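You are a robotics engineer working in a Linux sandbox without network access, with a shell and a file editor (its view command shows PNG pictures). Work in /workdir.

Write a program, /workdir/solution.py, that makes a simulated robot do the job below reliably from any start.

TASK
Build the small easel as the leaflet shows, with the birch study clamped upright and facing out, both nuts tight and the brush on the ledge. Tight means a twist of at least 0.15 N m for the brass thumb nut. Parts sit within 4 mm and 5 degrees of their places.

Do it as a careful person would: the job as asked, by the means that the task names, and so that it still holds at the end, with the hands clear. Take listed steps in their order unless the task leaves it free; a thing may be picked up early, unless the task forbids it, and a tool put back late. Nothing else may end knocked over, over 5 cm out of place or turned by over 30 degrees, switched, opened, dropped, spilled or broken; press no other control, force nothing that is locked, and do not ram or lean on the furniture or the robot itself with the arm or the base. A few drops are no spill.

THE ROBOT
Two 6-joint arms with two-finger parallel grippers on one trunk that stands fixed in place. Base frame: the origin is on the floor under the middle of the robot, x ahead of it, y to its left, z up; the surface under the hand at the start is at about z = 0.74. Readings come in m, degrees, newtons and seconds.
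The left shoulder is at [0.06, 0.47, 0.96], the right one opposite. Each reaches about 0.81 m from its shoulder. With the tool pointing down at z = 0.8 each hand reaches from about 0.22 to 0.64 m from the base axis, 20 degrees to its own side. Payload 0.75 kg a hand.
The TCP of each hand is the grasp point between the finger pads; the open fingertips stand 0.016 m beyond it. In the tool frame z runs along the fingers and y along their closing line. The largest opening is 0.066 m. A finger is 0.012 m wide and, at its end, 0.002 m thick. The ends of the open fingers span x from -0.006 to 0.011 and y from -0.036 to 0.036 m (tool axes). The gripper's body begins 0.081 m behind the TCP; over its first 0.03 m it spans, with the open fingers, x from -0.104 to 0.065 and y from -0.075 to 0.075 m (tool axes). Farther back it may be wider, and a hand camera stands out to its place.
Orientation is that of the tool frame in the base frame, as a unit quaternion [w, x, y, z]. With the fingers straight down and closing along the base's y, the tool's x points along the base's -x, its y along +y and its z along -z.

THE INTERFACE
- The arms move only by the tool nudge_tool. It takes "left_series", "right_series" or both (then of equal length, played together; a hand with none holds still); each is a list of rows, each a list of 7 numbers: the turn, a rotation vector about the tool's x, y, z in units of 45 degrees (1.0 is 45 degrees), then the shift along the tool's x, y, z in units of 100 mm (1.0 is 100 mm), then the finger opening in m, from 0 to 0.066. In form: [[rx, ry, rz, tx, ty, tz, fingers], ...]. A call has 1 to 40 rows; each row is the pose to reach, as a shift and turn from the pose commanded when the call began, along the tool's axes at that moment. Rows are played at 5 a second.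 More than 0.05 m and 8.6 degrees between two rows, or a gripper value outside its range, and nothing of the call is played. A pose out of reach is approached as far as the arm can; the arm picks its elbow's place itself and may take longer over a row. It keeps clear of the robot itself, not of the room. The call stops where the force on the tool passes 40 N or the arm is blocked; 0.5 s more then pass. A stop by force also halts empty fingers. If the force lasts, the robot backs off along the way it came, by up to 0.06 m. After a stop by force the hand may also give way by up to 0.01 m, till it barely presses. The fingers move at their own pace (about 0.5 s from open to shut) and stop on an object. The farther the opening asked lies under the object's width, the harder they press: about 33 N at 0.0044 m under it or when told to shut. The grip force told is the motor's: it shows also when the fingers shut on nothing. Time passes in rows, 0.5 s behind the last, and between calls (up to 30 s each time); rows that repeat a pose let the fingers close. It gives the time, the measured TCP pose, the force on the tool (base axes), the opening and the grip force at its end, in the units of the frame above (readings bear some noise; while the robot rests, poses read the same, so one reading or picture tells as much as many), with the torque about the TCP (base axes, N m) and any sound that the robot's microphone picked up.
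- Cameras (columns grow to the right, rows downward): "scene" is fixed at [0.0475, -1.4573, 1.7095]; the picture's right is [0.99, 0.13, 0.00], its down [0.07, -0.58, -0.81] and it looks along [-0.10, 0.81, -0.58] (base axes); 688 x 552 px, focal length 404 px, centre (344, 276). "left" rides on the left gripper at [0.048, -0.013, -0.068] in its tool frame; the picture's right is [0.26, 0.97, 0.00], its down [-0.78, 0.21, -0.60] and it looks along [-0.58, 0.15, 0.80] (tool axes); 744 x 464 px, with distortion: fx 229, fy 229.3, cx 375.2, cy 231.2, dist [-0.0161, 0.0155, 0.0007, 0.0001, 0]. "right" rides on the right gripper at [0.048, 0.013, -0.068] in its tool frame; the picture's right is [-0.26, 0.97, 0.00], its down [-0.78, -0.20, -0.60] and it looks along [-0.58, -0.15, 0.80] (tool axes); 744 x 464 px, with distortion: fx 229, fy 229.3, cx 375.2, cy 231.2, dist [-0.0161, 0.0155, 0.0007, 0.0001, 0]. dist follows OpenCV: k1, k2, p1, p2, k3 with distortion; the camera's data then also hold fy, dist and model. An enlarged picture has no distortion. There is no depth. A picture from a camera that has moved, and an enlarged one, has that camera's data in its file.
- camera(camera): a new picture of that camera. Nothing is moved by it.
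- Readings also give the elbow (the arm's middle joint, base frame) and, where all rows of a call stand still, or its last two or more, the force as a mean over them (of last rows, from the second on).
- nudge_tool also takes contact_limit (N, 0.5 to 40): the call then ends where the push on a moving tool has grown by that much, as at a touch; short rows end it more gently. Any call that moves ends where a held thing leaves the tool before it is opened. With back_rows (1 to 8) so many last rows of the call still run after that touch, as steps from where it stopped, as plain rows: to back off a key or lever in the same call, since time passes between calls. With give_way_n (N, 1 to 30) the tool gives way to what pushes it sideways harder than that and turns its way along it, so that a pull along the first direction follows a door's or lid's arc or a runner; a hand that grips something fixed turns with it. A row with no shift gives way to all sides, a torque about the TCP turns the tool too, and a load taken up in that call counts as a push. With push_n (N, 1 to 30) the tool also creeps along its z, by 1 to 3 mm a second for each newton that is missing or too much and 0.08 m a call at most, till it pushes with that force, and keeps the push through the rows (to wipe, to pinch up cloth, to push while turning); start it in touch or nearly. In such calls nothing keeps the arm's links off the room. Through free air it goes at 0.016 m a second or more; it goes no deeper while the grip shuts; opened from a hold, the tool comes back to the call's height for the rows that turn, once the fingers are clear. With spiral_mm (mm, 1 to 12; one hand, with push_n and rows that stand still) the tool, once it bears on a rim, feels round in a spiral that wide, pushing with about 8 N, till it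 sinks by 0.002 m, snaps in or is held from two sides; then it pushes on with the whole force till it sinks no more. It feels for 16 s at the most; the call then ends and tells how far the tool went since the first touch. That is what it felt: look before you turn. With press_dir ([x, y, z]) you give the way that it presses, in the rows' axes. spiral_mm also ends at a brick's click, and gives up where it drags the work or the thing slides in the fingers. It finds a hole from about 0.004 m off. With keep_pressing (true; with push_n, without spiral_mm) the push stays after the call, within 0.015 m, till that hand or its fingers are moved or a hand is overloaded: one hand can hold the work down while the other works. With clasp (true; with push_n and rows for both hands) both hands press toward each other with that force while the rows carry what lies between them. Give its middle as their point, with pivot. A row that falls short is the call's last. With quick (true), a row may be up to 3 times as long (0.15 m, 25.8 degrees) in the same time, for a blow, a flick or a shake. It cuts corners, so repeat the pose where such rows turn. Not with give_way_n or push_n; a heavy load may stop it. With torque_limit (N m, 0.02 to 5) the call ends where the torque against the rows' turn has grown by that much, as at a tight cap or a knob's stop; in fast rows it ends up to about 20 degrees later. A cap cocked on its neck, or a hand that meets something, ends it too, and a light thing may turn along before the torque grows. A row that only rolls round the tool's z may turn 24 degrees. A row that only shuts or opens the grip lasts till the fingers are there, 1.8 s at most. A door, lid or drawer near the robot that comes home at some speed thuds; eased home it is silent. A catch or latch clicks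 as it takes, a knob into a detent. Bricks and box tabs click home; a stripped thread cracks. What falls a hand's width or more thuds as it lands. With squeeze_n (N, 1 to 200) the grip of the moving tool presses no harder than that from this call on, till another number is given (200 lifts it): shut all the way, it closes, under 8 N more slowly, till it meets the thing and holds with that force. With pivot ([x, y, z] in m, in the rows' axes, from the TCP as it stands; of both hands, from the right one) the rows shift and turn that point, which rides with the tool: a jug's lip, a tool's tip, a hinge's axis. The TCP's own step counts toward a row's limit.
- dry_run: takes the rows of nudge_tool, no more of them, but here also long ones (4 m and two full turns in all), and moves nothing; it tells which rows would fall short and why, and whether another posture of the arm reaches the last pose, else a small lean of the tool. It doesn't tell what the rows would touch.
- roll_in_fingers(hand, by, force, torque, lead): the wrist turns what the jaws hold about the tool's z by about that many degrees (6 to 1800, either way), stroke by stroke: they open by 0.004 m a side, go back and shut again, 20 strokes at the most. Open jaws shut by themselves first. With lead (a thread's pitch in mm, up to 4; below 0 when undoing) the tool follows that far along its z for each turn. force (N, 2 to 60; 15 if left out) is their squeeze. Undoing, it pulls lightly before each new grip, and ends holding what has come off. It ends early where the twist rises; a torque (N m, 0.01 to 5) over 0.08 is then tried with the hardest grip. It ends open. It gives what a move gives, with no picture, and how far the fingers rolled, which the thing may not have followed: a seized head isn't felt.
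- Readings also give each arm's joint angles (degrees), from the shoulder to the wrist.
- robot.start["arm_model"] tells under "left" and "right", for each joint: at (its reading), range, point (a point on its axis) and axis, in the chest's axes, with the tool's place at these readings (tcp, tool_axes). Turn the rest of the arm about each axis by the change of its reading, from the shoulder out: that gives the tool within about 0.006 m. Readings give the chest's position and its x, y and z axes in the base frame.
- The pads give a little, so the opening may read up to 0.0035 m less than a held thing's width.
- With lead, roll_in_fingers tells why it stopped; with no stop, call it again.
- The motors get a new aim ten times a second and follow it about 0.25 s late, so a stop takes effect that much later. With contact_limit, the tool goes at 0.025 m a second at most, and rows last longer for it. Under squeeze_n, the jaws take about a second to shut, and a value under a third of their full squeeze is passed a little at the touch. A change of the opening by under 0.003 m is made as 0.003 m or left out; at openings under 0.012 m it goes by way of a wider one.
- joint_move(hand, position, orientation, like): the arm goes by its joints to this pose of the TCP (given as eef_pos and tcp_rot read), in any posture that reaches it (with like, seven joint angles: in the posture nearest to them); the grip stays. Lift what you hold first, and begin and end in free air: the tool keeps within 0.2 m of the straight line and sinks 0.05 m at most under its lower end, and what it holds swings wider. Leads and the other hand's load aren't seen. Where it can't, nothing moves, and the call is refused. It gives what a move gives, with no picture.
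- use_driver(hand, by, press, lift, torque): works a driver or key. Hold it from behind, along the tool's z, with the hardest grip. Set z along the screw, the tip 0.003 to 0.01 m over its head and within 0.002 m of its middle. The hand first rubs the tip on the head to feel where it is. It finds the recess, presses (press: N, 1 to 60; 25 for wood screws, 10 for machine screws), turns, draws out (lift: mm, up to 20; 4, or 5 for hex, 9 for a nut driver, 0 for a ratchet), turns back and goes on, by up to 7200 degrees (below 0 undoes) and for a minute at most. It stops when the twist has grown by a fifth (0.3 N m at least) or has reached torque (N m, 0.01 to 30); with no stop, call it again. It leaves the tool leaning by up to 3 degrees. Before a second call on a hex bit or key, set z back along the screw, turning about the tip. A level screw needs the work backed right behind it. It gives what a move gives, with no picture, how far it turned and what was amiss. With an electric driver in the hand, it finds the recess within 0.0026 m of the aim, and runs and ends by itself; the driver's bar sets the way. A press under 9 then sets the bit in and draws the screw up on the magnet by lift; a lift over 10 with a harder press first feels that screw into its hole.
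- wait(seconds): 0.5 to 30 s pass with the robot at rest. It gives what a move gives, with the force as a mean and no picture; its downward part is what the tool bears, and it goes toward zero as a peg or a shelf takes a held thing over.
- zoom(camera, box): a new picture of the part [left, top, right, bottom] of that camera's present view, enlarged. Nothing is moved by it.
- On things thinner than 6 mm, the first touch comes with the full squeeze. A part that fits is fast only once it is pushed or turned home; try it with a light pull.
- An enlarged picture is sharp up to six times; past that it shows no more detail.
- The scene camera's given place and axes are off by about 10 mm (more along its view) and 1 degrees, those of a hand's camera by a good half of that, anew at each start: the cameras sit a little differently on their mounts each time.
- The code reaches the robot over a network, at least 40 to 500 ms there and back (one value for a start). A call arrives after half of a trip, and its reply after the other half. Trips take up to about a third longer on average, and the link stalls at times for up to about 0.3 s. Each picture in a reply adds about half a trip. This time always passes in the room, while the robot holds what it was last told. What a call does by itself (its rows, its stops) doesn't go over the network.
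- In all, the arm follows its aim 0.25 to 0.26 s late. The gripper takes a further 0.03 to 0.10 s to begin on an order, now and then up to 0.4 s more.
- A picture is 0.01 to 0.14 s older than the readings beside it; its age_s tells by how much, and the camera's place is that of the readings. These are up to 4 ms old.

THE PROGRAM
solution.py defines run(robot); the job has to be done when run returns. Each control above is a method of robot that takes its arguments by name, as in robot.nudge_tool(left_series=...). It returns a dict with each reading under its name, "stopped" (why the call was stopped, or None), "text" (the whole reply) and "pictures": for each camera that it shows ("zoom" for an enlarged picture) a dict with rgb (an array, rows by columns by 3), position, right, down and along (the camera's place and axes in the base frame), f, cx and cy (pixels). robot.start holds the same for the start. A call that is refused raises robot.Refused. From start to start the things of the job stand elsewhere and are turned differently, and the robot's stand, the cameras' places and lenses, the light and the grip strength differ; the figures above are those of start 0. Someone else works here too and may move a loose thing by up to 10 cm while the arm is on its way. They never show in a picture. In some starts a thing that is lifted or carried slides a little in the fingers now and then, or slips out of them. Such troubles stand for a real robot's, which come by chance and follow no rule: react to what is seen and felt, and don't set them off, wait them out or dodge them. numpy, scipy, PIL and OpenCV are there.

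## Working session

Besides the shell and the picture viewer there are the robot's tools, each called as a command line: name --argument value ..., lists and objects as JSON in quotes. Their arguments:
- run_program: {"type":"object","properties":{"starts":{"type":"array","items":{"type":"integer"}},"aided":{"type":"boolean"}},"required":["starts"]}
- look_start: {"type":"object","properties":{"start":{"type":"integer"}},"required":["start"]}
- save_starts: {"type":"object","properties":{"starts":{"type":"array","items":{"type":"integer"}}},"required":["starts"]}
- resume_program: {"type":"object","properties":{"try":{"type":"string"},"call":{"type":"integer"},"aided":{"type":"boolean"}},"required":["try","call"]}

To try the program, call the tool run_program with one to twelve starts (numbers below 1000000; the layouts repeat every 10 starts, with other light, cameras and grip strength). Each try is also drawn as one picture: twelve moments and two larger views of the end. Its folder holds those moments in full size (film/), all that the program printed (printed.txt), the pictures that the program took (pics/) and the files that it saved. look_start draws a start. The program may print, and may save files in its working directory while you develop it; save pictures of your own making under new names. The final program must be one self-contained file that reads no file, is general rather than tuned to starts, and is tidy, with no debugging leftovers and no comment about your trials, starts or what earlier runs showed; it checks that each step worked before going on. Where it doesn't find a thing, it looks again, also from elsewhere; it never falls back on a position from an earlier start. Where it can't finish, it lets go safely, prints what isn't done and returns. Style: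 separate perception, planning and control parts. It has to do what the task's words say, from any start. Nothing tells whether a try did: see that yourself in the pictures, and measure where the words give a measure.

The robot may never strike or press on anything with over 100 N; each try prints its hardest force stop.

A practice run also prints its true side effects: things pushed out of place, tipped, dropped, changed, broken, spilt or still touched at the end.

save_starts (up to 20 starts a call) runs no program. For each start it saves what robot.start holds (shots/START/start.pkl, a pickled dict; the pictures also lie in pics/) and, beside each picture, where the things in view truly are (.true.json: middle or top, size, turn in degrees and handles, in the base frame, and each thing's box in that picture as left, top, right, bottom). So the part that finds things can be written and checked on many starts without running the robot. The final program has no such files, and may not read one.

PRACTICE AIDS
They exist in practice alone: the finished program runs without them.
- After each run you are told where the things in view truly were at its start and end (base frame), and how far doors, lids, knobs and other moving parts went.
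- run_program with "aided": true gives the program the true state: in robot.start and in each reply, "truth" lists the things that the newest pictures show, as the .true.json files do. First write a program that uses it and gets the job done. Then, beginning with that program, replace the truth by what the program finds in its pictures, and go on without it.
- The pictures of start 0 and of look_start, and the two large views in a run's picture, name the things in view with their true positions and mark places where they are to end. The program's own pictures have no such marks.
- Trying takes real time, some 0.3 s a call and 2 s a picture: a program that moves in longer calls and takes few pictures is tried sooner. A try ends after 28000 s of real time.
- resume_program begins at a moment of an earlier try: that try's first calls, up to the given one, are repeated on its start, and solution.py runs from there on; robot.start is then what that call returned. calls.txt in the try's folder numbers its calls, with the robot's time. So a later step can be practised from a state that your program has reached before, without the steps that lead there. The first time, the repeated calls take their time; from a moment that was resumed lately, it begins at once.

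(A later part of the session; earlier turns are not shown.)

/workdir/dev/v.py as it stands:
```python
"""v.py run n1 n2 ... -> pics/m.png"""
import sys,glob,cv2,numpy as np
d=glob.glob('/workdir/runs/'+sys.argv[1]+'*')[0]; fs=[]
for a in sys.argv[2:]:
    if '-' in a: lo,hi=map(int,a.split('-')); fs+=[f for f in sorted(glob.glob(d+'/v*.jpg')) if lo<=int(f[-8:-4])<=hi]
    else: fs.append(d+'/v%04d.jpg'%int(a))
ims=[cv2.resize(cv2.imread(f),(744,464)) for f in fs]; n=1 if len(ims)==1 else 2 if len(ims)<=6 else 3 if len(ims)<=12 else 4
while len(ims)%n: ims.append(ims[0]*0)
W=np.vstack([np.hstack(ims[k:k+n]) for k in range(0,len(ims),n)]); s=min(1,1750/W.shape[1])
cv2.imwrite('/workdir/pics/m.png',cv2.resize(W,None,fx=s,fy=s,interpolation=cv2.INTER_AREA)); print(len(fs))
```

View /workdir/pics/m.png

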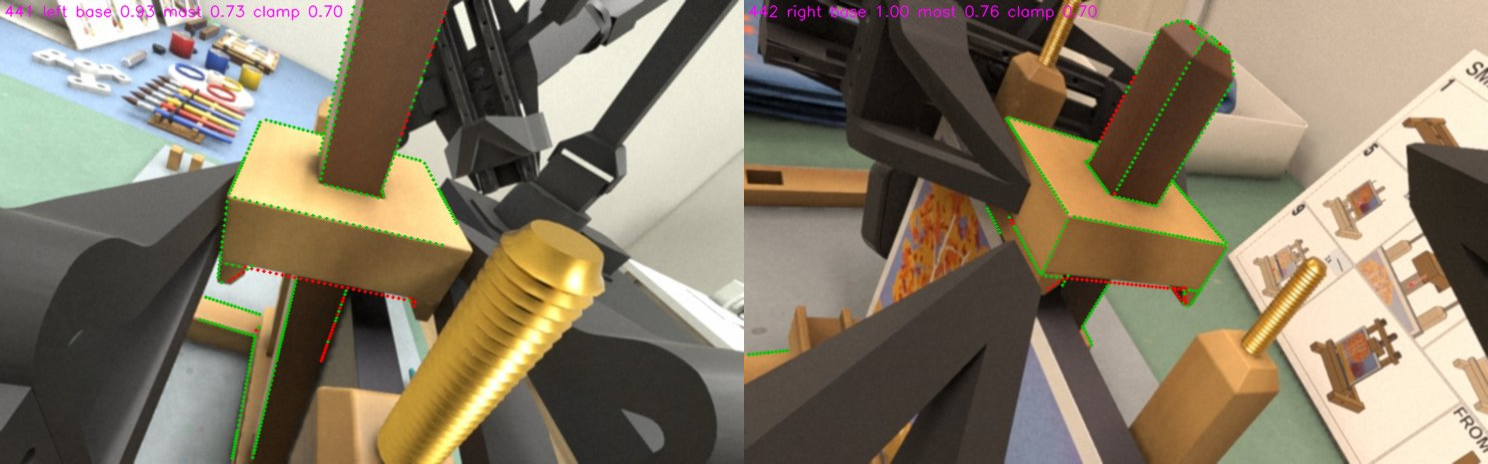

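```bash
cd /workdir; grep -E "PLAN (clamp|rail).*seat" runs/031_start4[14579]/log.txt runs/030_start3*/log.txt | awk -F: '{k=$1 substr($2,18,5); if(k!=p && p) print l; p=k; l=$0} END{print l}' | sed 's/runs.03._start//; s/.log.txt//' | cut -c1-125 | sort -k5,5; awk '$1>=1195 && $1<=1257' runs/031_start42/log.txt | grep -E "offs|contact" | cut -c1-140 | head -14
```

```text
30: 359   641 PLAN clamp [right,pinch[-0.1 -0.  10.3] z[-0.  -0.7 -0.7] y[-1.  0.  0.],seat 0.5] [ 23.  38.  67.  48.  72. 10
31: 380   672 PLAN clamp [right,pinch[-0.1 -0.1  9.2] z[-0.   0.6 -0.8] y[-1. -0. -0.],seat 0.2] [ 32.  35.  69.  40.  68. -6
32: 380   580 PLAN clamp [left,pinch[-0.1  1.1  8.2] z[-0.   1.  -0.1] y[1. 0. 0.],seat 2.0] [-35.  56.  58. -98.  55. -78.]
34: 338   514 PLAN clamp [right,pinch[-0.9  0.2  9.1] z[ 0.9  0.  -0.5] y[-0.  1.  0.],seat 0.9] [ 58.  40.  64. -52.  56.  8
35: 414   585 PLAN clamp [right,pinch[ 0.  -0.8  9.1] z[ 0.   0.5 -0.9] y[ 1. -0.  0.],seat 0.0] [ 29.  29.  74.  32.  72. 11
36: 354   664 PLAN clamp [right,pinch[-1.1  0.2  9.6] z[ 0.9 -0.  -0.4] y[-0.  1. -0.],seat 1.0] [ 54.  47.  56. -60.  53.  8
37: 286   419 PLAN clamp [right,pinch[-0.   0.5  8.9] z[-0.   0.6 -0.8] y[ 1.  0. -0.],seat 0.2] [ 30.  34.  70.  41.  68. 11
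38: 321   407 PLAN clamp [right,pinch[1.5 0.1 9.7] z[-0.9  0.  -0.5] y[-0. -1. -0.],seat 0.8] [ 59.  40.  64. -54.  57.  81.]
39: 327   506 PLAN clamp [right,pinch[ 0.  -0.1  8.9] z[ 0.7  0.  -0.7] y[ 0. -1. -0.],seat 0.5] [  55.   29.   77.  -33.   5
41: 416   667 PLAN clamp [right,pinch[ 0.1 -0.6  8.7] z[ 0.  -0.6 -0.8] y[1. 0. 0.],seat 0.2] [ 32.  35.  68.  40.  69. -67.]
45: 418   669 PLAN clamp [right,pinch[-0.1  0.3  9.5] z[ 0.  -0.5 -0.9] y[-1. -0. -0.],seat 0.0] [ 29.  30.  73.  33.  73. 11
47: 375   639 PLAN clamp [right,pinch[-0.1 -0.7  8.5] z[-0.  -0.7 -0.7] y[-1.  0.  0.],seat 2.1] [ 34.  42.  60.  46.  62. 11
49: 360   522 PLAN clamp [right,pinch[-0.2  0.   8.1] z[ 0.6  0.  -0.8] y[-0. -1. -0.],seat 0.7] [  52.   31.   70.  -23.   6
30: 407   728 PLAN rail [right,pinch[-0.2 24.8  7.7] z[ 0.  -0.9 -0.3] y[-1. -0. -0.],seat 0.0] [15. 35. 81. 76. 72. 80.]
31: 429   742 PLAN rail [right,pinch[ 0.1 49.2  8.2] z[ 0.  -1.   0.2] y[ 1.  0. -0.],seat 0.1] [  19.   37.  102.  113.   84
32: 434   658 PLAN rail [right,pinch[ 0.9 22.8  7.2] z[-0.  -1.  -0.2] y[ 1. -0.  0.],seat 0.1] [  21.   39.   80.   90.   69
34: 392   591 PLAN rail [right,pinch[ 0.2 24.   7.8] z[ 0.  -1.  -0.2] y[ 1.  0. -0.],seat 0.0] [  25.   41.   76.   91.   65
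35: 462   649 PLAN rail [right,pinch[-0.  25.8  8. ] z[-0.  -0.9 -0.3] y[-1.  0.  0.],seat 0.0] [16. 25. 98. 80. 69. 72.]
36: 403   753 PLAN rail [right,pinch[ -0.  -24.7   7.2] z[ 0.  1. -0.] y[-1.  0. -0.],seat 0.0] [  22.   53.   60.   99.   69
37: 334   484 PLAN rail [right,pinch[-0.1 24.8  7.3] z[ 0.  -1.  -0.2] y[-1. -0.  0.],seat 0.1] [20. 32. 96. 94. 69. 65.]
38: 372   470 PLAN rail [right,pinch[  0.1 -24.2   6.9] z[-0.   0.9 -0.4] y[-1. -0.  0.],seat 0.0] [ 27.  40.  69.  76.  64. 
39: 377   572 PLAN rail [right,pinch[  0.  -25.1   7.3] z[-0.   0.9 -0.3] y[ 1. -0. -0.],seat 0.0] [23. 29. 92. 82. 65. 76.]
41: 464   739 PLAN rail [right,pinch[ -0.2 -24.3   7.4] z[ 0.  1. -0.] y[-1.  0. -0.],seat 0.1] [  22.   34.   99.  105.   74
45: 489   799 PLAN rail [right,pinch[-0.1 -3.4  7.6] z[-0.  -0.9 -0.3] y[ 1.  0. -0.],seat 0.1] [  20.   26.   95.   81.   66
47: 427   717 PLAN rail [right,pinch[  0.2 -49.1   6.3] z[-0.   1.  -0.2] y[ 1.  0. -0.],seat 0.1] [25. 35. 90. 97. 63. 67.]
49: 410   604 PLAN rail [right,pinch[ 0.1 25.4  8. ] z[-0.  -0.9 -0.3] y[-1.  0.  0.],seat 0.0] [22. 29. 92. 82. 65. 76.]
1200  1656   * rail offs [ 8.5 -2.  74.  10.9 -2.1 73.3] turn [ 0.3 -0.3  0.7] doubt 0.98 pinch [  0.1 -49.7   6.8] z [ 0.1 56.5 -9.8]
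1203  1658   * rail offs [-0.6  0.5 48.9 -2.2  0.6 48.9] turn [ 0.   0.1 -0.8] doubt 0.65 pinch [  0.1 -49.7   6.7] z [ 0.1 56.5 -9.8]
1209  1663   * rail offs [ 1.3 -0.5 50.5  0.6 -0.5 50.4] turn [ 0.  -0.2 -0.3] doubt 0.58 pinch [  0.1 -49.6   6.7] z [ 0.1 56.5 -9.7]
1213  1666   * rail offs [ 0.3 -0.1 50.   0.5 -0.1 50.3] turn [-0.1 -0.2  0. ] doubt 0.57 pinch [  0.1 -49.7   6.7] z [ 0.1 56.5 -9.7]
1214  1668     move right 13mm contact  err [ 2.4 -0.2  7.3] 1.1deg F [1.5 0.3 5.4] w 29.0
1216  1668   * rail offs [ 1.2  0.1 47.   0.8  0.1 44.3] turn [ 1.1 -0.3 -0.2] doubt 0.77 pinch [  0.1 -49.7   6.8] z [ 0.1 56.5 -9.8]
1217  1670     move right 8mm contact  err [ 1.6 -0.1  4.7] 1.1deg F [ 2.4 -0.1  4.5] w 29.0
1219  1670   * rail offs [ 0.8 -0.1 49.6  0.3  0.2 41.1] turn [ 3.5  0.  -0.2] doubt 0.89 pinch [  0.1 -49.7   6.6] z [  0.1  56.  -12.2]
1220  1672     move right 16mm contact  err [-0.1  0.1 -0.6] 0.3deg F [ 0.  -0.8 -2.6] w 29.0
1223  1676   * rail offs [ 0.2  0.2 60.8 -0.9  0.3 58.3] turn [ 1.  -0.7 -0.3] doubt 0.81 pinch [  0.1 -49.7   6.5] z [ -0.2  55.8 -12.9]
1229  1681   * rail offs [ 0.5  0.5 51.9  0.1  0.5 51.3] turn [ 0.3 -0.2 -0.1] doubt 0.75 pinch [  0.1 -49.7   6.6] z [ -0.2  55.8 -12.8]
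1230  1684     move right 14mm contact  err [1.3 0.  5.5] 1.2deg F [3.  0.9 4.9] w 29.0
1232  1684   * rail offs [ 1.2 -0.1 48.2 -0.2  0.  42.6] turn [ 2.3  0.1 -0.5] doubt 1.03 pinch [  0.1 -49.7   6.5] z [ -0.3  55.6 -14. ]
1233  1686     move right 6mm contact  err [ 1.6 -0.5  7. ] 1.2deg F [-3.1 -2.   3.6] w 29.0
```

```bash
cd /workdir; python dev/v.py 031_start42 1215 1216 1218 1219; grep -E "  = " runs/031_start42/log.txt | awk '$1>1100 && $1<1430' | cut -c1-80; for s in 031_start41 031_start45 031_start47 031_start49 030_start30 030_start32 030_start34 030_start36; do awk '/STEP 10/{f=1} /STEP 11/{f=0} f' runs/$s/log.txt | grep -E "rail offs" | cut -c24-80 | awk '{printf "%s | ", $0} END{print ""}' | sed 's/  */ /g; s/turn[^|]*//g' | cut -c1-330; done
```

```text
4
1173  1600   =  study [0.5 0.1 0.9] [ 0.1  1.5 -0.5]
1173  1600   =  ledge [0.5 0.1 0.9] [-0.1 -0.3 -0.2]
1173  1600   =  upright 1 [-0.4  0.3  0.7] [0.1 1.6 0.1]
1173  1600   =  upright 2 [1.3 0.3 0.3] [-0.2 -1.8  1.2]
1173  1600   =  clamp [-2.9 -3.2 -0.3] [-0.2 -4.5 -0.1]
1173  1600   =  mast [-1.6 -1.3  1.1] [-1.3  1.6  0.4]
1420  1920   =  study [0.5 0.1 0.9] [ 0.1  1.5 -0.5]
1420  1920   =  ledge [0.5 0.1 0.9] [-0.1 -0.3 -0.2]
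1420  1920   =  upright 1 [-0.6  1.   0.5] [0.2 1.5 0.2]
1420  1920   =  upright 2 [ 4.8 -0.   0.4] [ 0.  -2.7  0.1]
1420  1920   =  clamp [-3.  -3.3 -0.3] [-0.1 -4.5 -0. ]
1420  1920   =  rail [5.7 0.9 0.7] [0.2 0.9 0.4]
1420  1920   =  mast [-1.6 -1.3  1.1] [-1.4  1.6  0.4]
s [-1. 1.7 66.7 -1.9 1.7 66.9] | s [ 0.1 -0.5 49.5 -0.5 -0.5 49.4] | s [ 0.3 0.5 35.5 -0.4 0.5 35.8] | s [ 0.8 -0.1 16.7 -0.4 -0.1 17.7] | s [0.3 0.1 1.9 0.6 0.1 1.4] | 
s [-2.3 1.6 69.8 -3.1 1.5 70.7] | s [ 0. -0.2 49.4 -0.1 -0.2 49.8] | s [ 0.3 -0.5 50.7 0.9 -0.5 50.7] | s [ 0.1 -1. 37.1 0.7 -1. 36.8] | s [ 0.7 0. 18.4 1.3 0. 18.1] | s [0.5 0.8 0.8 1.7 0.8 0.9] | 
s [-1. -1.4 70.1 -2.1 -1.4 70.2] | s [-0.5 -1.2 48.8 -0.7 -1.2 48.9] | s [-0.2 -0.3 49.6 -0.2 -0.3 49.8] | s [-0.5 -0.4 36.4 0.1 -0.4 36.3] | s [ 0.2 -0. 26.2 -0.3 0. 22. ] | s [-0.1 0.1 26. -0.4 0.2 19.7] | s [ 2.7 -1. 59.6 0.2 -1. 59.2] | s [ 0.4 -0.3 51.3 0.4 -0.3 50.9] | s [-0. -0.7 36.1 0.2 -0.7 36.1] | s [-3. 0.1 18.3 0.2 
s [-1. 0.7 70.6 -1.5 0.7 69.6] | s [-0.3 0.2 48.9 0.1 0.2 49.1] | s [-0.4 -0.7 50.7 -1.2 -0.7 51. ] | s [ 0.5 -0.3 36.4 -0.4 -0.3 36. ] | s [-0. -0.4 17.1 0.2 -0.4 17.5] | s [ 0.5 -0.7 1.2 1.1 -0.7 0.9] | 
s [-1.9 -0.9 66.9 0.3 -0.9 66.3] | s [-0.6 -0. 50.7 0.4 -0. 51. ] | s [ 0.4 -0.2 37.1 0.9 -0.2 37.5] | s [ 0.4 0.5 18.3 0.4 0.5 18.3] | s [0.8 0.3 0.7 0.1 0.3 1.9] | 
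s [-3.3 -2.2 69.4 -1.2 -2.2 69.6] | s [ 1.5 0.1 52.8 1.3 0.1 51.8] | s [-0.8 1.7 49.4 -1.3 1.7 49. ] | s [-0.2 0.9 51.4 -0.4 0.9 51.6] | s [ 0.1 0.4 36.9 0.1 0.4 37.2] | s [ 0.8 0.4 20.5 1. 0.4 20.4] | s [0.4 0.4 0.7 1.2 0.4 0.8] | 
s [-3.6 -1.4 66. -0.9 -1.4 64.9] | s [-0.8 -1. 51.1 -0.2 -1. 50.9] | s [-0.3 -0.4 36. -0.6 -0.4 35.6] | s [ 0.8 -0.6 17.3 0.4 -0.6 17.4] | s [1.5 0.5 0.6 1.7 0.5 1.6] | 
s [ 5. -3.6 61.9 -2.8 -3.6 63.1] | s [-1. 0.1 52.9 1.3 0.2 53.2] | s [-2.8 -0.5 49.9 0.5 -0.5 50.4] | s [-0.3 1.8 49.4 -0.2 1.8 49.5] | s [ 0.5 -0.7 52.6 1. -0.7 51.9] | s [-0.1 0.3 49.4 -0.5 0.3 50. ] | s [-3. -3.7 36.7 2.3 -3.6 36.7] | s [ 2.2 0.6 26.1 -1. 0.7 24.8] | s [ 1.5 1.5 26. -0.8 1.6 23.1] | s [-0. -0. 57.6 0.4 -0. 57
```

View /workdir/pics/m.png

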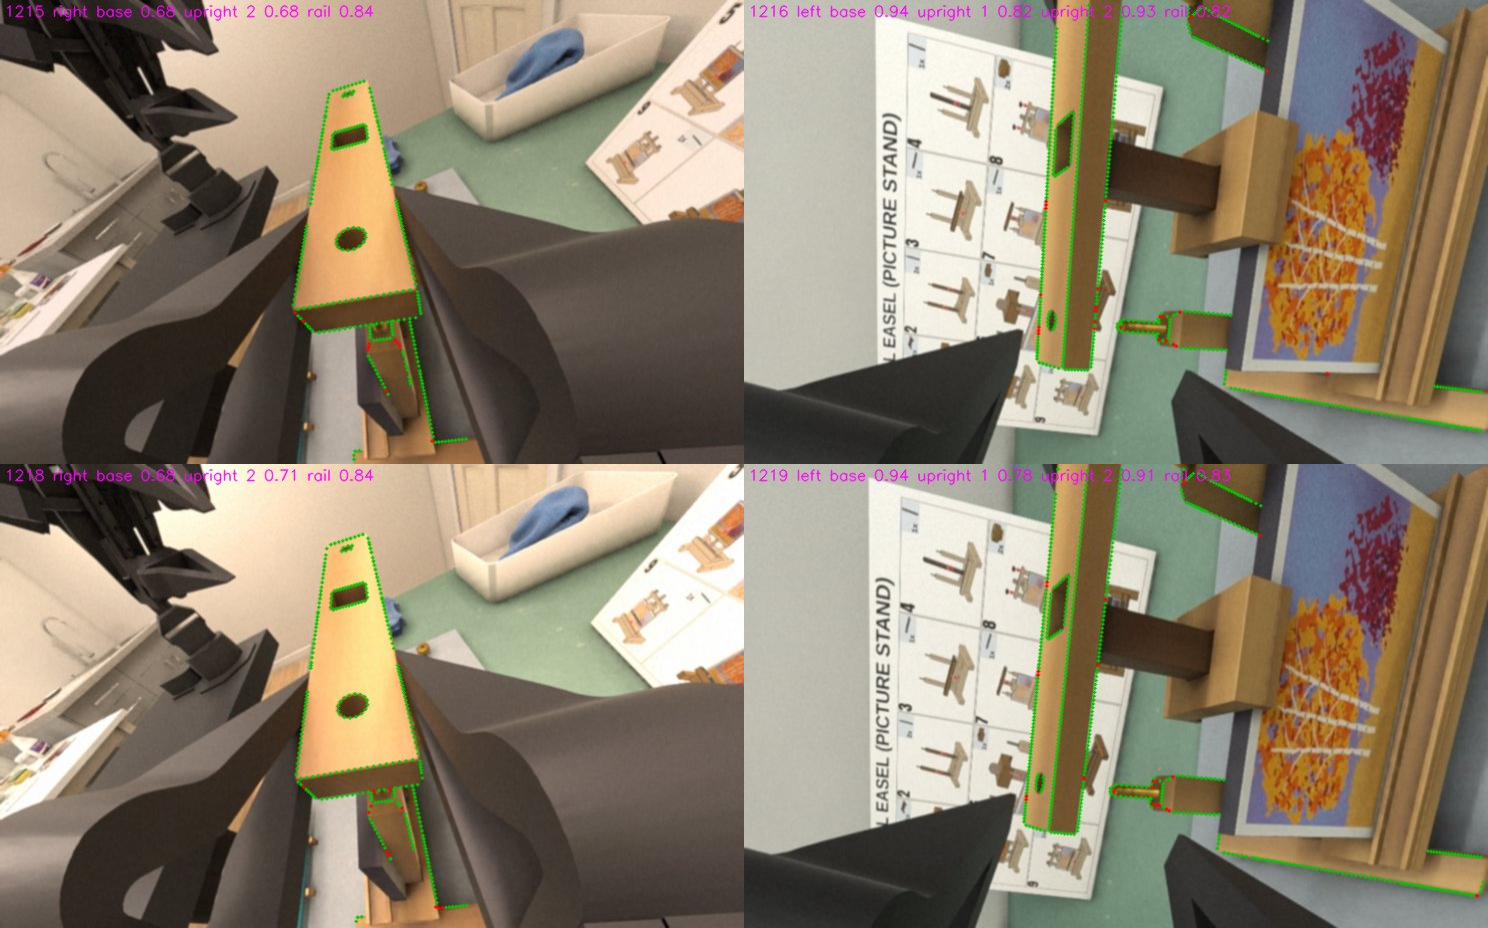

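```bash
cd /workdir; cp -r src backup/src_7; wc -l src/*.py; cat src/oa_dragging.py src/p_job.py
```

```text
   129 src/a_geometry.py
   133 src/b_shape.py
   184 src/c_parts.py
    82 src/d_linkage.py
   222 src/e_edges.py
   138 src/f_tracker.py
   108 src/g_finder.py
   220 src/h_eyes.py
   164 src/i_space.py
   119 src/j_grasps.py
   387 src/k_planner.py
   187 src/m_arm.py
   203 src/n_skills.py
   100 src/o_seating.py
    57 src/oa_dragging.py
   102 src/ob_screwing.py
   249 src/p_job.py
  2784 total
# ============================================================================
# CONTROL 4: dragging a part that stays on what bears it
# ============================================================================

# pulls: the usual and the hardest pull in newtons. turns: how far the hand may turn about the room's axes to steer the part.
Drag = collections.namedtuple("Drag", "pulls turns")
DRAGS = {"base": Drag((5, 10), np.array([0, 0, 20])), "study": Drag((1, 2.5), np.array([0, 3, 2.5]))}


class Dragging:
    """Pulls a pinched part along in short stages. It learns how hard the part drags, since the soft arm gives way to that."""

    def __init__(self, handling, side, name):
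        self.handling, self.tracker, self.side, self.name = handling, handling.tracker, side, name
        self.arm, self.drag = handling.arms[side], DRAGS[name]
        self.first, self.friction = self.arm.tool(), self.drag.pulls[0]

    def pinch(self):
        return apply(self.arm.tool(), PINCH)

    def wrist(self):
        return turn_of(self.arm.tool() @ inv(self.first))

    def pull(self, step, wrist):
        """Shifts the pinch by a level step, and brings the hand to a turn. Gives by how far the pinch fell short."""
        tracker, arm, before, turned = self.tracker, self.arm, self.pinch(), self.wrist()
        goal, direction = np.r_[(before + step)[:2], apply(self.first, PINCH)[2]], unit(step)
        if not arm.line(pose(turn(wrist) @ self.first, goal) @ shift(*-PINCH), 1.5 * CREEP, free=False, force=self.friction * direction):
            raise Trouble(f"the {self.name} is stuck")
        short, angles = (goal - self.pinch()) @ direction, tracker.angles(self.side)
        give = np.radians(arm.give(angles, direction)) @ (arm.tool()[:3, :3] @ ARM.jacobian(angles)[:3]).T
        self.friction = np.clip(self.friction + 0.6 * short / (give @ direction), 0, self.drag.pulls[1])
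        went = shift(*((self.pinch() - before) * [1, 1, 0]))
        went = went @ shift(*before) @ turn(0.7 * (self.wrist() - turned) * (self.drag.turns > 0)) @ shift(*-before)
        tracker.local[self.name] = inv(tracker.place(tracker.parent[self.name])) @ went @ tracker.place(self.name)
        carry = adjoint(inv(tracker.place(self.name)) @ shift(*self.pinch()))
        tracker.loosen(self.name, carry @ spread((1, 1, 0.4), (0.3, 0.3, 0.7 + 50 * np.linalg.norm(step))) @ carry.T)
        return short

    def inspect(self):
        eyes, names, seen = self.handling.eyes, ["base", "study"], set()
        for side in (OTHER[self.side], self.side):
            seen |= eyes.look(side, names, np.vstack([eyes.whole(name, 0.02) for name in names]), set(names) - seen)
        if self.name not in seen:
            raise Trouble(f"the {self.name} is out of sight")

    def towards(self, goal):
        """One stage towards a pose of the part."""
        move, hardest = goal @ inv(self.tracker.place(self.name)), self.friction == self.drag.pulls[1]
        wrist = np.clip(self.wrist() + np.clip(turn_of(move), -6, 6), -self.drag.turns, self.drag.turns)
        step = (apply(move, self.pinch()) - self.pinch()) * [1, 1, 0]
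        short = self.pull(step, wrist)
        self.inspect()
        if hardest and short > max(0.004, 0.6 * np.linalg.norm(step)):
            raise Trouble(f"the {self.name} does not slide")


# ============================================================================
# THE JOB
# ============================================================================


class Job(Handling):
    def __init__(self, robot):
        super().__init__(robot)
        self.tight = set()

    # ---- trying till it works

    @contextlib.contextmanager
    def attempt(self, action):
        """Tells the planner whether an action worked."""
        self.planner.setbacks[action] += 1
        yield
        self.planner.setbacks.clear()

    def recover(self):
        """Frees the hands that carry nothing, and makes sure of where the easel stands."""
        for side, arm in self.arms.items():
            name = self.tracker.held(side)
            if name and not arm.holds():
                self.tracker.forget(name)
            if arm.fingers == 0 and not self.tracker.held(side):
                self.let_go(side)
        if self.tracker.knows("base") and not (any(self.sight(side, "base") for side in SIDES) or self.visit("base")):
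            self.tracker.forget("base")
        self.find(["base"])

    def persist(self, what, done, step, tries=14):
        troubled = False
        for _ in range(tries):
            try:
                if troubled:
                    self.recover()
                troubled = False
                if done():
                    return
                step()
            except (Trouble, self.robot.Refused) as trouble:
                print("Trying again:", trouble)
                troubled = True
        if troubled or not done():
            raise Trouble(what)

    # ---- fitting parts

    def seat(self, side, name, step):
        tracker, seating = self.tracker, Seating(self, name, step.place)
        seating.run()
        if kind(name) == "nut":
            tracker.attach(name, "base")
            return
        self.let_go(side)
        tracker.add(name, "base", inv(tracker.place("base")) @ seating.place(0), shape_of(name).spread(1.5, 1.2))
        if not [watcher for watcher in SIDES if self.sight(watcher, name)] or self.planner.progress(name) != "seated":
            self.locate(name)
        if self.planner.progress(name) != "seated":
            tracker.attach(name, "room")
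            raise Trouble(f"the {name} does not sit in its place")

    def advance(self, name, steps=None):
        """Takes one step with a part towards its seat."""
        self.find(["base", name])
        held, progress = self.tracker.parent[name] in SIDES, self.planner.progress(name)
        if progress == "seated" and not held:
            return self.tracker.attach(name, "base")
        plan = self.planner.next_step(name, steps) if held else self.planner.first_step(name, steps)
        if not plan:
            self.planner.setbacks["no way"] += 1
            if not held:
                self.locate(name)
                self.eyes.rest(name)
            raise Trouble(f"there is no way to handle the {name}")
        side, grasp, step = plan
        with self.attempt(step.action if held else "pick up"):
            if held:
                {"seat": self.seat, "hand over": self.hand_over, "lay": self.lay}[step.action](side, name, step)
            else:
                (self.take if progress == "entered" else self.pick_up)(side, name, grasp)

    def fitted(self, name):
        return self.tracker.parent.get(name) == "base"

    def fit(self, name):
        self.persist(f"the {name} is not fitted", lambda: self.fitted(name), lambda: self.advance(name))

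    def screw_on(self, name):
        def step():
            if not any(map(self.tracker.held, SIDES)):
                self.easel_to_station(1.6)
            if self.fitted(name):
                Screwing(self, name).run()
                self.tight.add(name)
            else:
                self.advance(name)

        self.persist(f"the {name} is not tight", lambda: name in self.tight, step, 18)

    def make_handy(self, name):
        """Moves a nut that the finished frame would put out of reach."""
        later, lane = self.planner.foresee()

        def allowed(places, gap=0.025):
            clear = Obstacles([(SHAPES["base"], place) for place in lane[::3]]).gaps_of(shape_of(name), places) > gap
            return clear & later.handy(name, places)

        def done():
            place = self.tracker.parent.get(name) == "room" and self.tracker.place(name)
            return np.any(place) and place[2, 2] > 0.97 and allowed(place[None], 0.005)[0]

        steps = functools.partial(self.planner.lay_aside, allowed=allowed), *self.planner.ways_down()
        with contextlib.suppress(Trouble):
            if not done():
                self.locate(name)
        with contextlib.suppress(Trouble):
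            self.persist(f"the {name} is not put by", done, lambda: self.advance(name, steps), 8)
        self.put_down()

    def put_down(self):
        """Lays down what the hands hold."""
        for name in filter(None, [self.tracker.held(side) for side in SIDES]):
            self.persist(f"the {name} cannot be put down", lambda: self.tracker.parent.get(name) not in SIDES,
                         lambda: self.advance(name, self.planner.ways_down()), 5)

    # ---- dragging

    def drag(self, name, places, tolerance):
        """Drags a part through as many of some poses (in the axes of what bears it) as one grasp allows."""
        tracker = self.tracker
        bearer = tracker.parent[name]
        plan = self.planner.grasp_along(name, tracker.place(bearer) @ places)
        if not plan:
            raise Trouble(f"there is no way to drag the {name}")
        side, grasp, count = plan
        with self.attempt("drag"):
            self.close_on(side, name, grasp)
            busy = [tracker.place(bearer) @ place @ grasp.poses[0] for place in places[count - 1::-3]]
            focus = middle_of(name, tracker.place(bearer) @ places[count // 2]) + 0.05 * EZ * (name == "base")
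            self.watch(OTHER[side], focus, ["base", "study"], busy + [busy[0] @ shift(z=-STAND_OFF)], distances=(0.25, 0.45), elevations=(20, 65))
            dragging = Dragging(self, side, name)
            for place in places[count - 1::-3][::-1]:
                dragging.towards(tracker.place(bearer) @ place)
            for _ in range(4):
                if count == len(places) and apart(tracker.local[name], places[-1])[0] > tolerance:
                    dragging.towards(tracker.place(bearer) @ places[-1])
            self.let_go(side)
            dragging.inspect()

    def centre_study(self):
        """Slides the study along the ledge till it is in front of the mast. Till its leading edge has passed
        the far upright, it is held off the posts."""
        tracker, seat = self.tracker, SOCKETS @ FITTINGS_OF["study"].seats[0]

        def done():
            tracker.loosen("study", SHAPES["study"].spread((0.5, 2, 0.3), 0.3))
            if not self.visit("study"):
                raise Trouble("the study is not seen")
            return abs(tracker.local["study"][1, 3]) < 0.0018

        def step():
            offset = tracker.local["study"][1, 3]
            ways = np.linspace(offset, 0, 2 + int(abs(offset) / 0.0028))[1:]
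            self.drag("study", np.array([shift(y=y) @ seat @ (rz(1) if y < -0.01 else ry(1.7)) for y in ways]), 0.001)

        self.persist("the study is not in the middle", done, step, 8)

    def check_study(self):
        """The study may have crept along the ledge while the easel was dragged."""
        try:
            self.centre_study()
        except Trouble as trouble:
            print("Not done:", trouble)
            self.recover()

    def easel_to_station(self, content=0.4):
        """Drags the easel to where an arm can get right above its studs. With each try, it is content with more strain."""
        tracker, planner, bounds = self.tracker, self.planner, itertools.count(content, 0.35)

        def step():
            lane = planner.lane(tracker.place("home"), planner.nut_costs)
            self.drag("base", lane[len(lane) > 1:], 0.01)

        if not tracker.knows("home"):
            tracker.add("home", "base", np.eye(4), spread(0.01, 0.01))
            tracker.attach("home", "room")
        self.persist("the studs are out of reach", lambda: planner.nut_costs(tracker.place("base")[None])[0] < next(bounds), step, 8)

    def easel_home(self):
        def done():
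            far, turned = apart(self.tracker.place("base"), self.tracker.place("home"))
            return far < 0.004 and turned < 4.5

        def step():
            home = self.tracker.place("home")
            lane = self.planner.lane(home, lambda places: 500 * np.linalg.norm((places - home)[:, :3, 3], axis=1))
            self.drag("base", lane[len(lane) > 1:], 0.0025)

        if self.tracker.knows("home"):
            self.persist("the easel is not back in its place", done, step, 8)

    # ---- the order of things

    def prepare(self):
        for side in SIDES:
            self.calibrate(side)
        for side in SIDES:
            self.eyes.survey(side, [])
        self.find(["base", *LOOSE_PARTS])

    def withdraw(self):
        for side in SIDES + SIDES[:1]:
            self.park(side)

    def steps(self):
        yield self.prepare
        for name in NUTS:
            yield functools.partial(self.make_handy, name)
        for name in FRAME:
            yield functools.partial(self.fit, name)
            if name == "study":
                yield self.centre_study
        yield self.easel_to_station
        for name in NUTS:
            yield functools.partial(self.screw_on, name)
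        yield self.easel_home
        yield self.check_study
        yield functools.partial(self.fit, "brush")
        yield self.withdraw

    def give_up(self):
        """Leaves things as safe and tidy as it can, and tells what is missing."""
        for step in (self.recover, self.put_down, self.easel_home, self.withdraw):
            with contextlib.suppress(Trouble, self.robot.Refused):
                step()
        missing = [name for name in (*FRAME, "brush") if not self.fitted(name)] + [name for name in NUTS if name not in self.tight]
        print("Not in place or not tight:", ", ".join(missing) or "nothing")


def run(robot):
    job = Job(robot)
    try:
        for step in job.steps():
            step()
    except (Trouble, robot.Refused) as trouble:
        print("Not done:", trouble)
        job.give_up()
```

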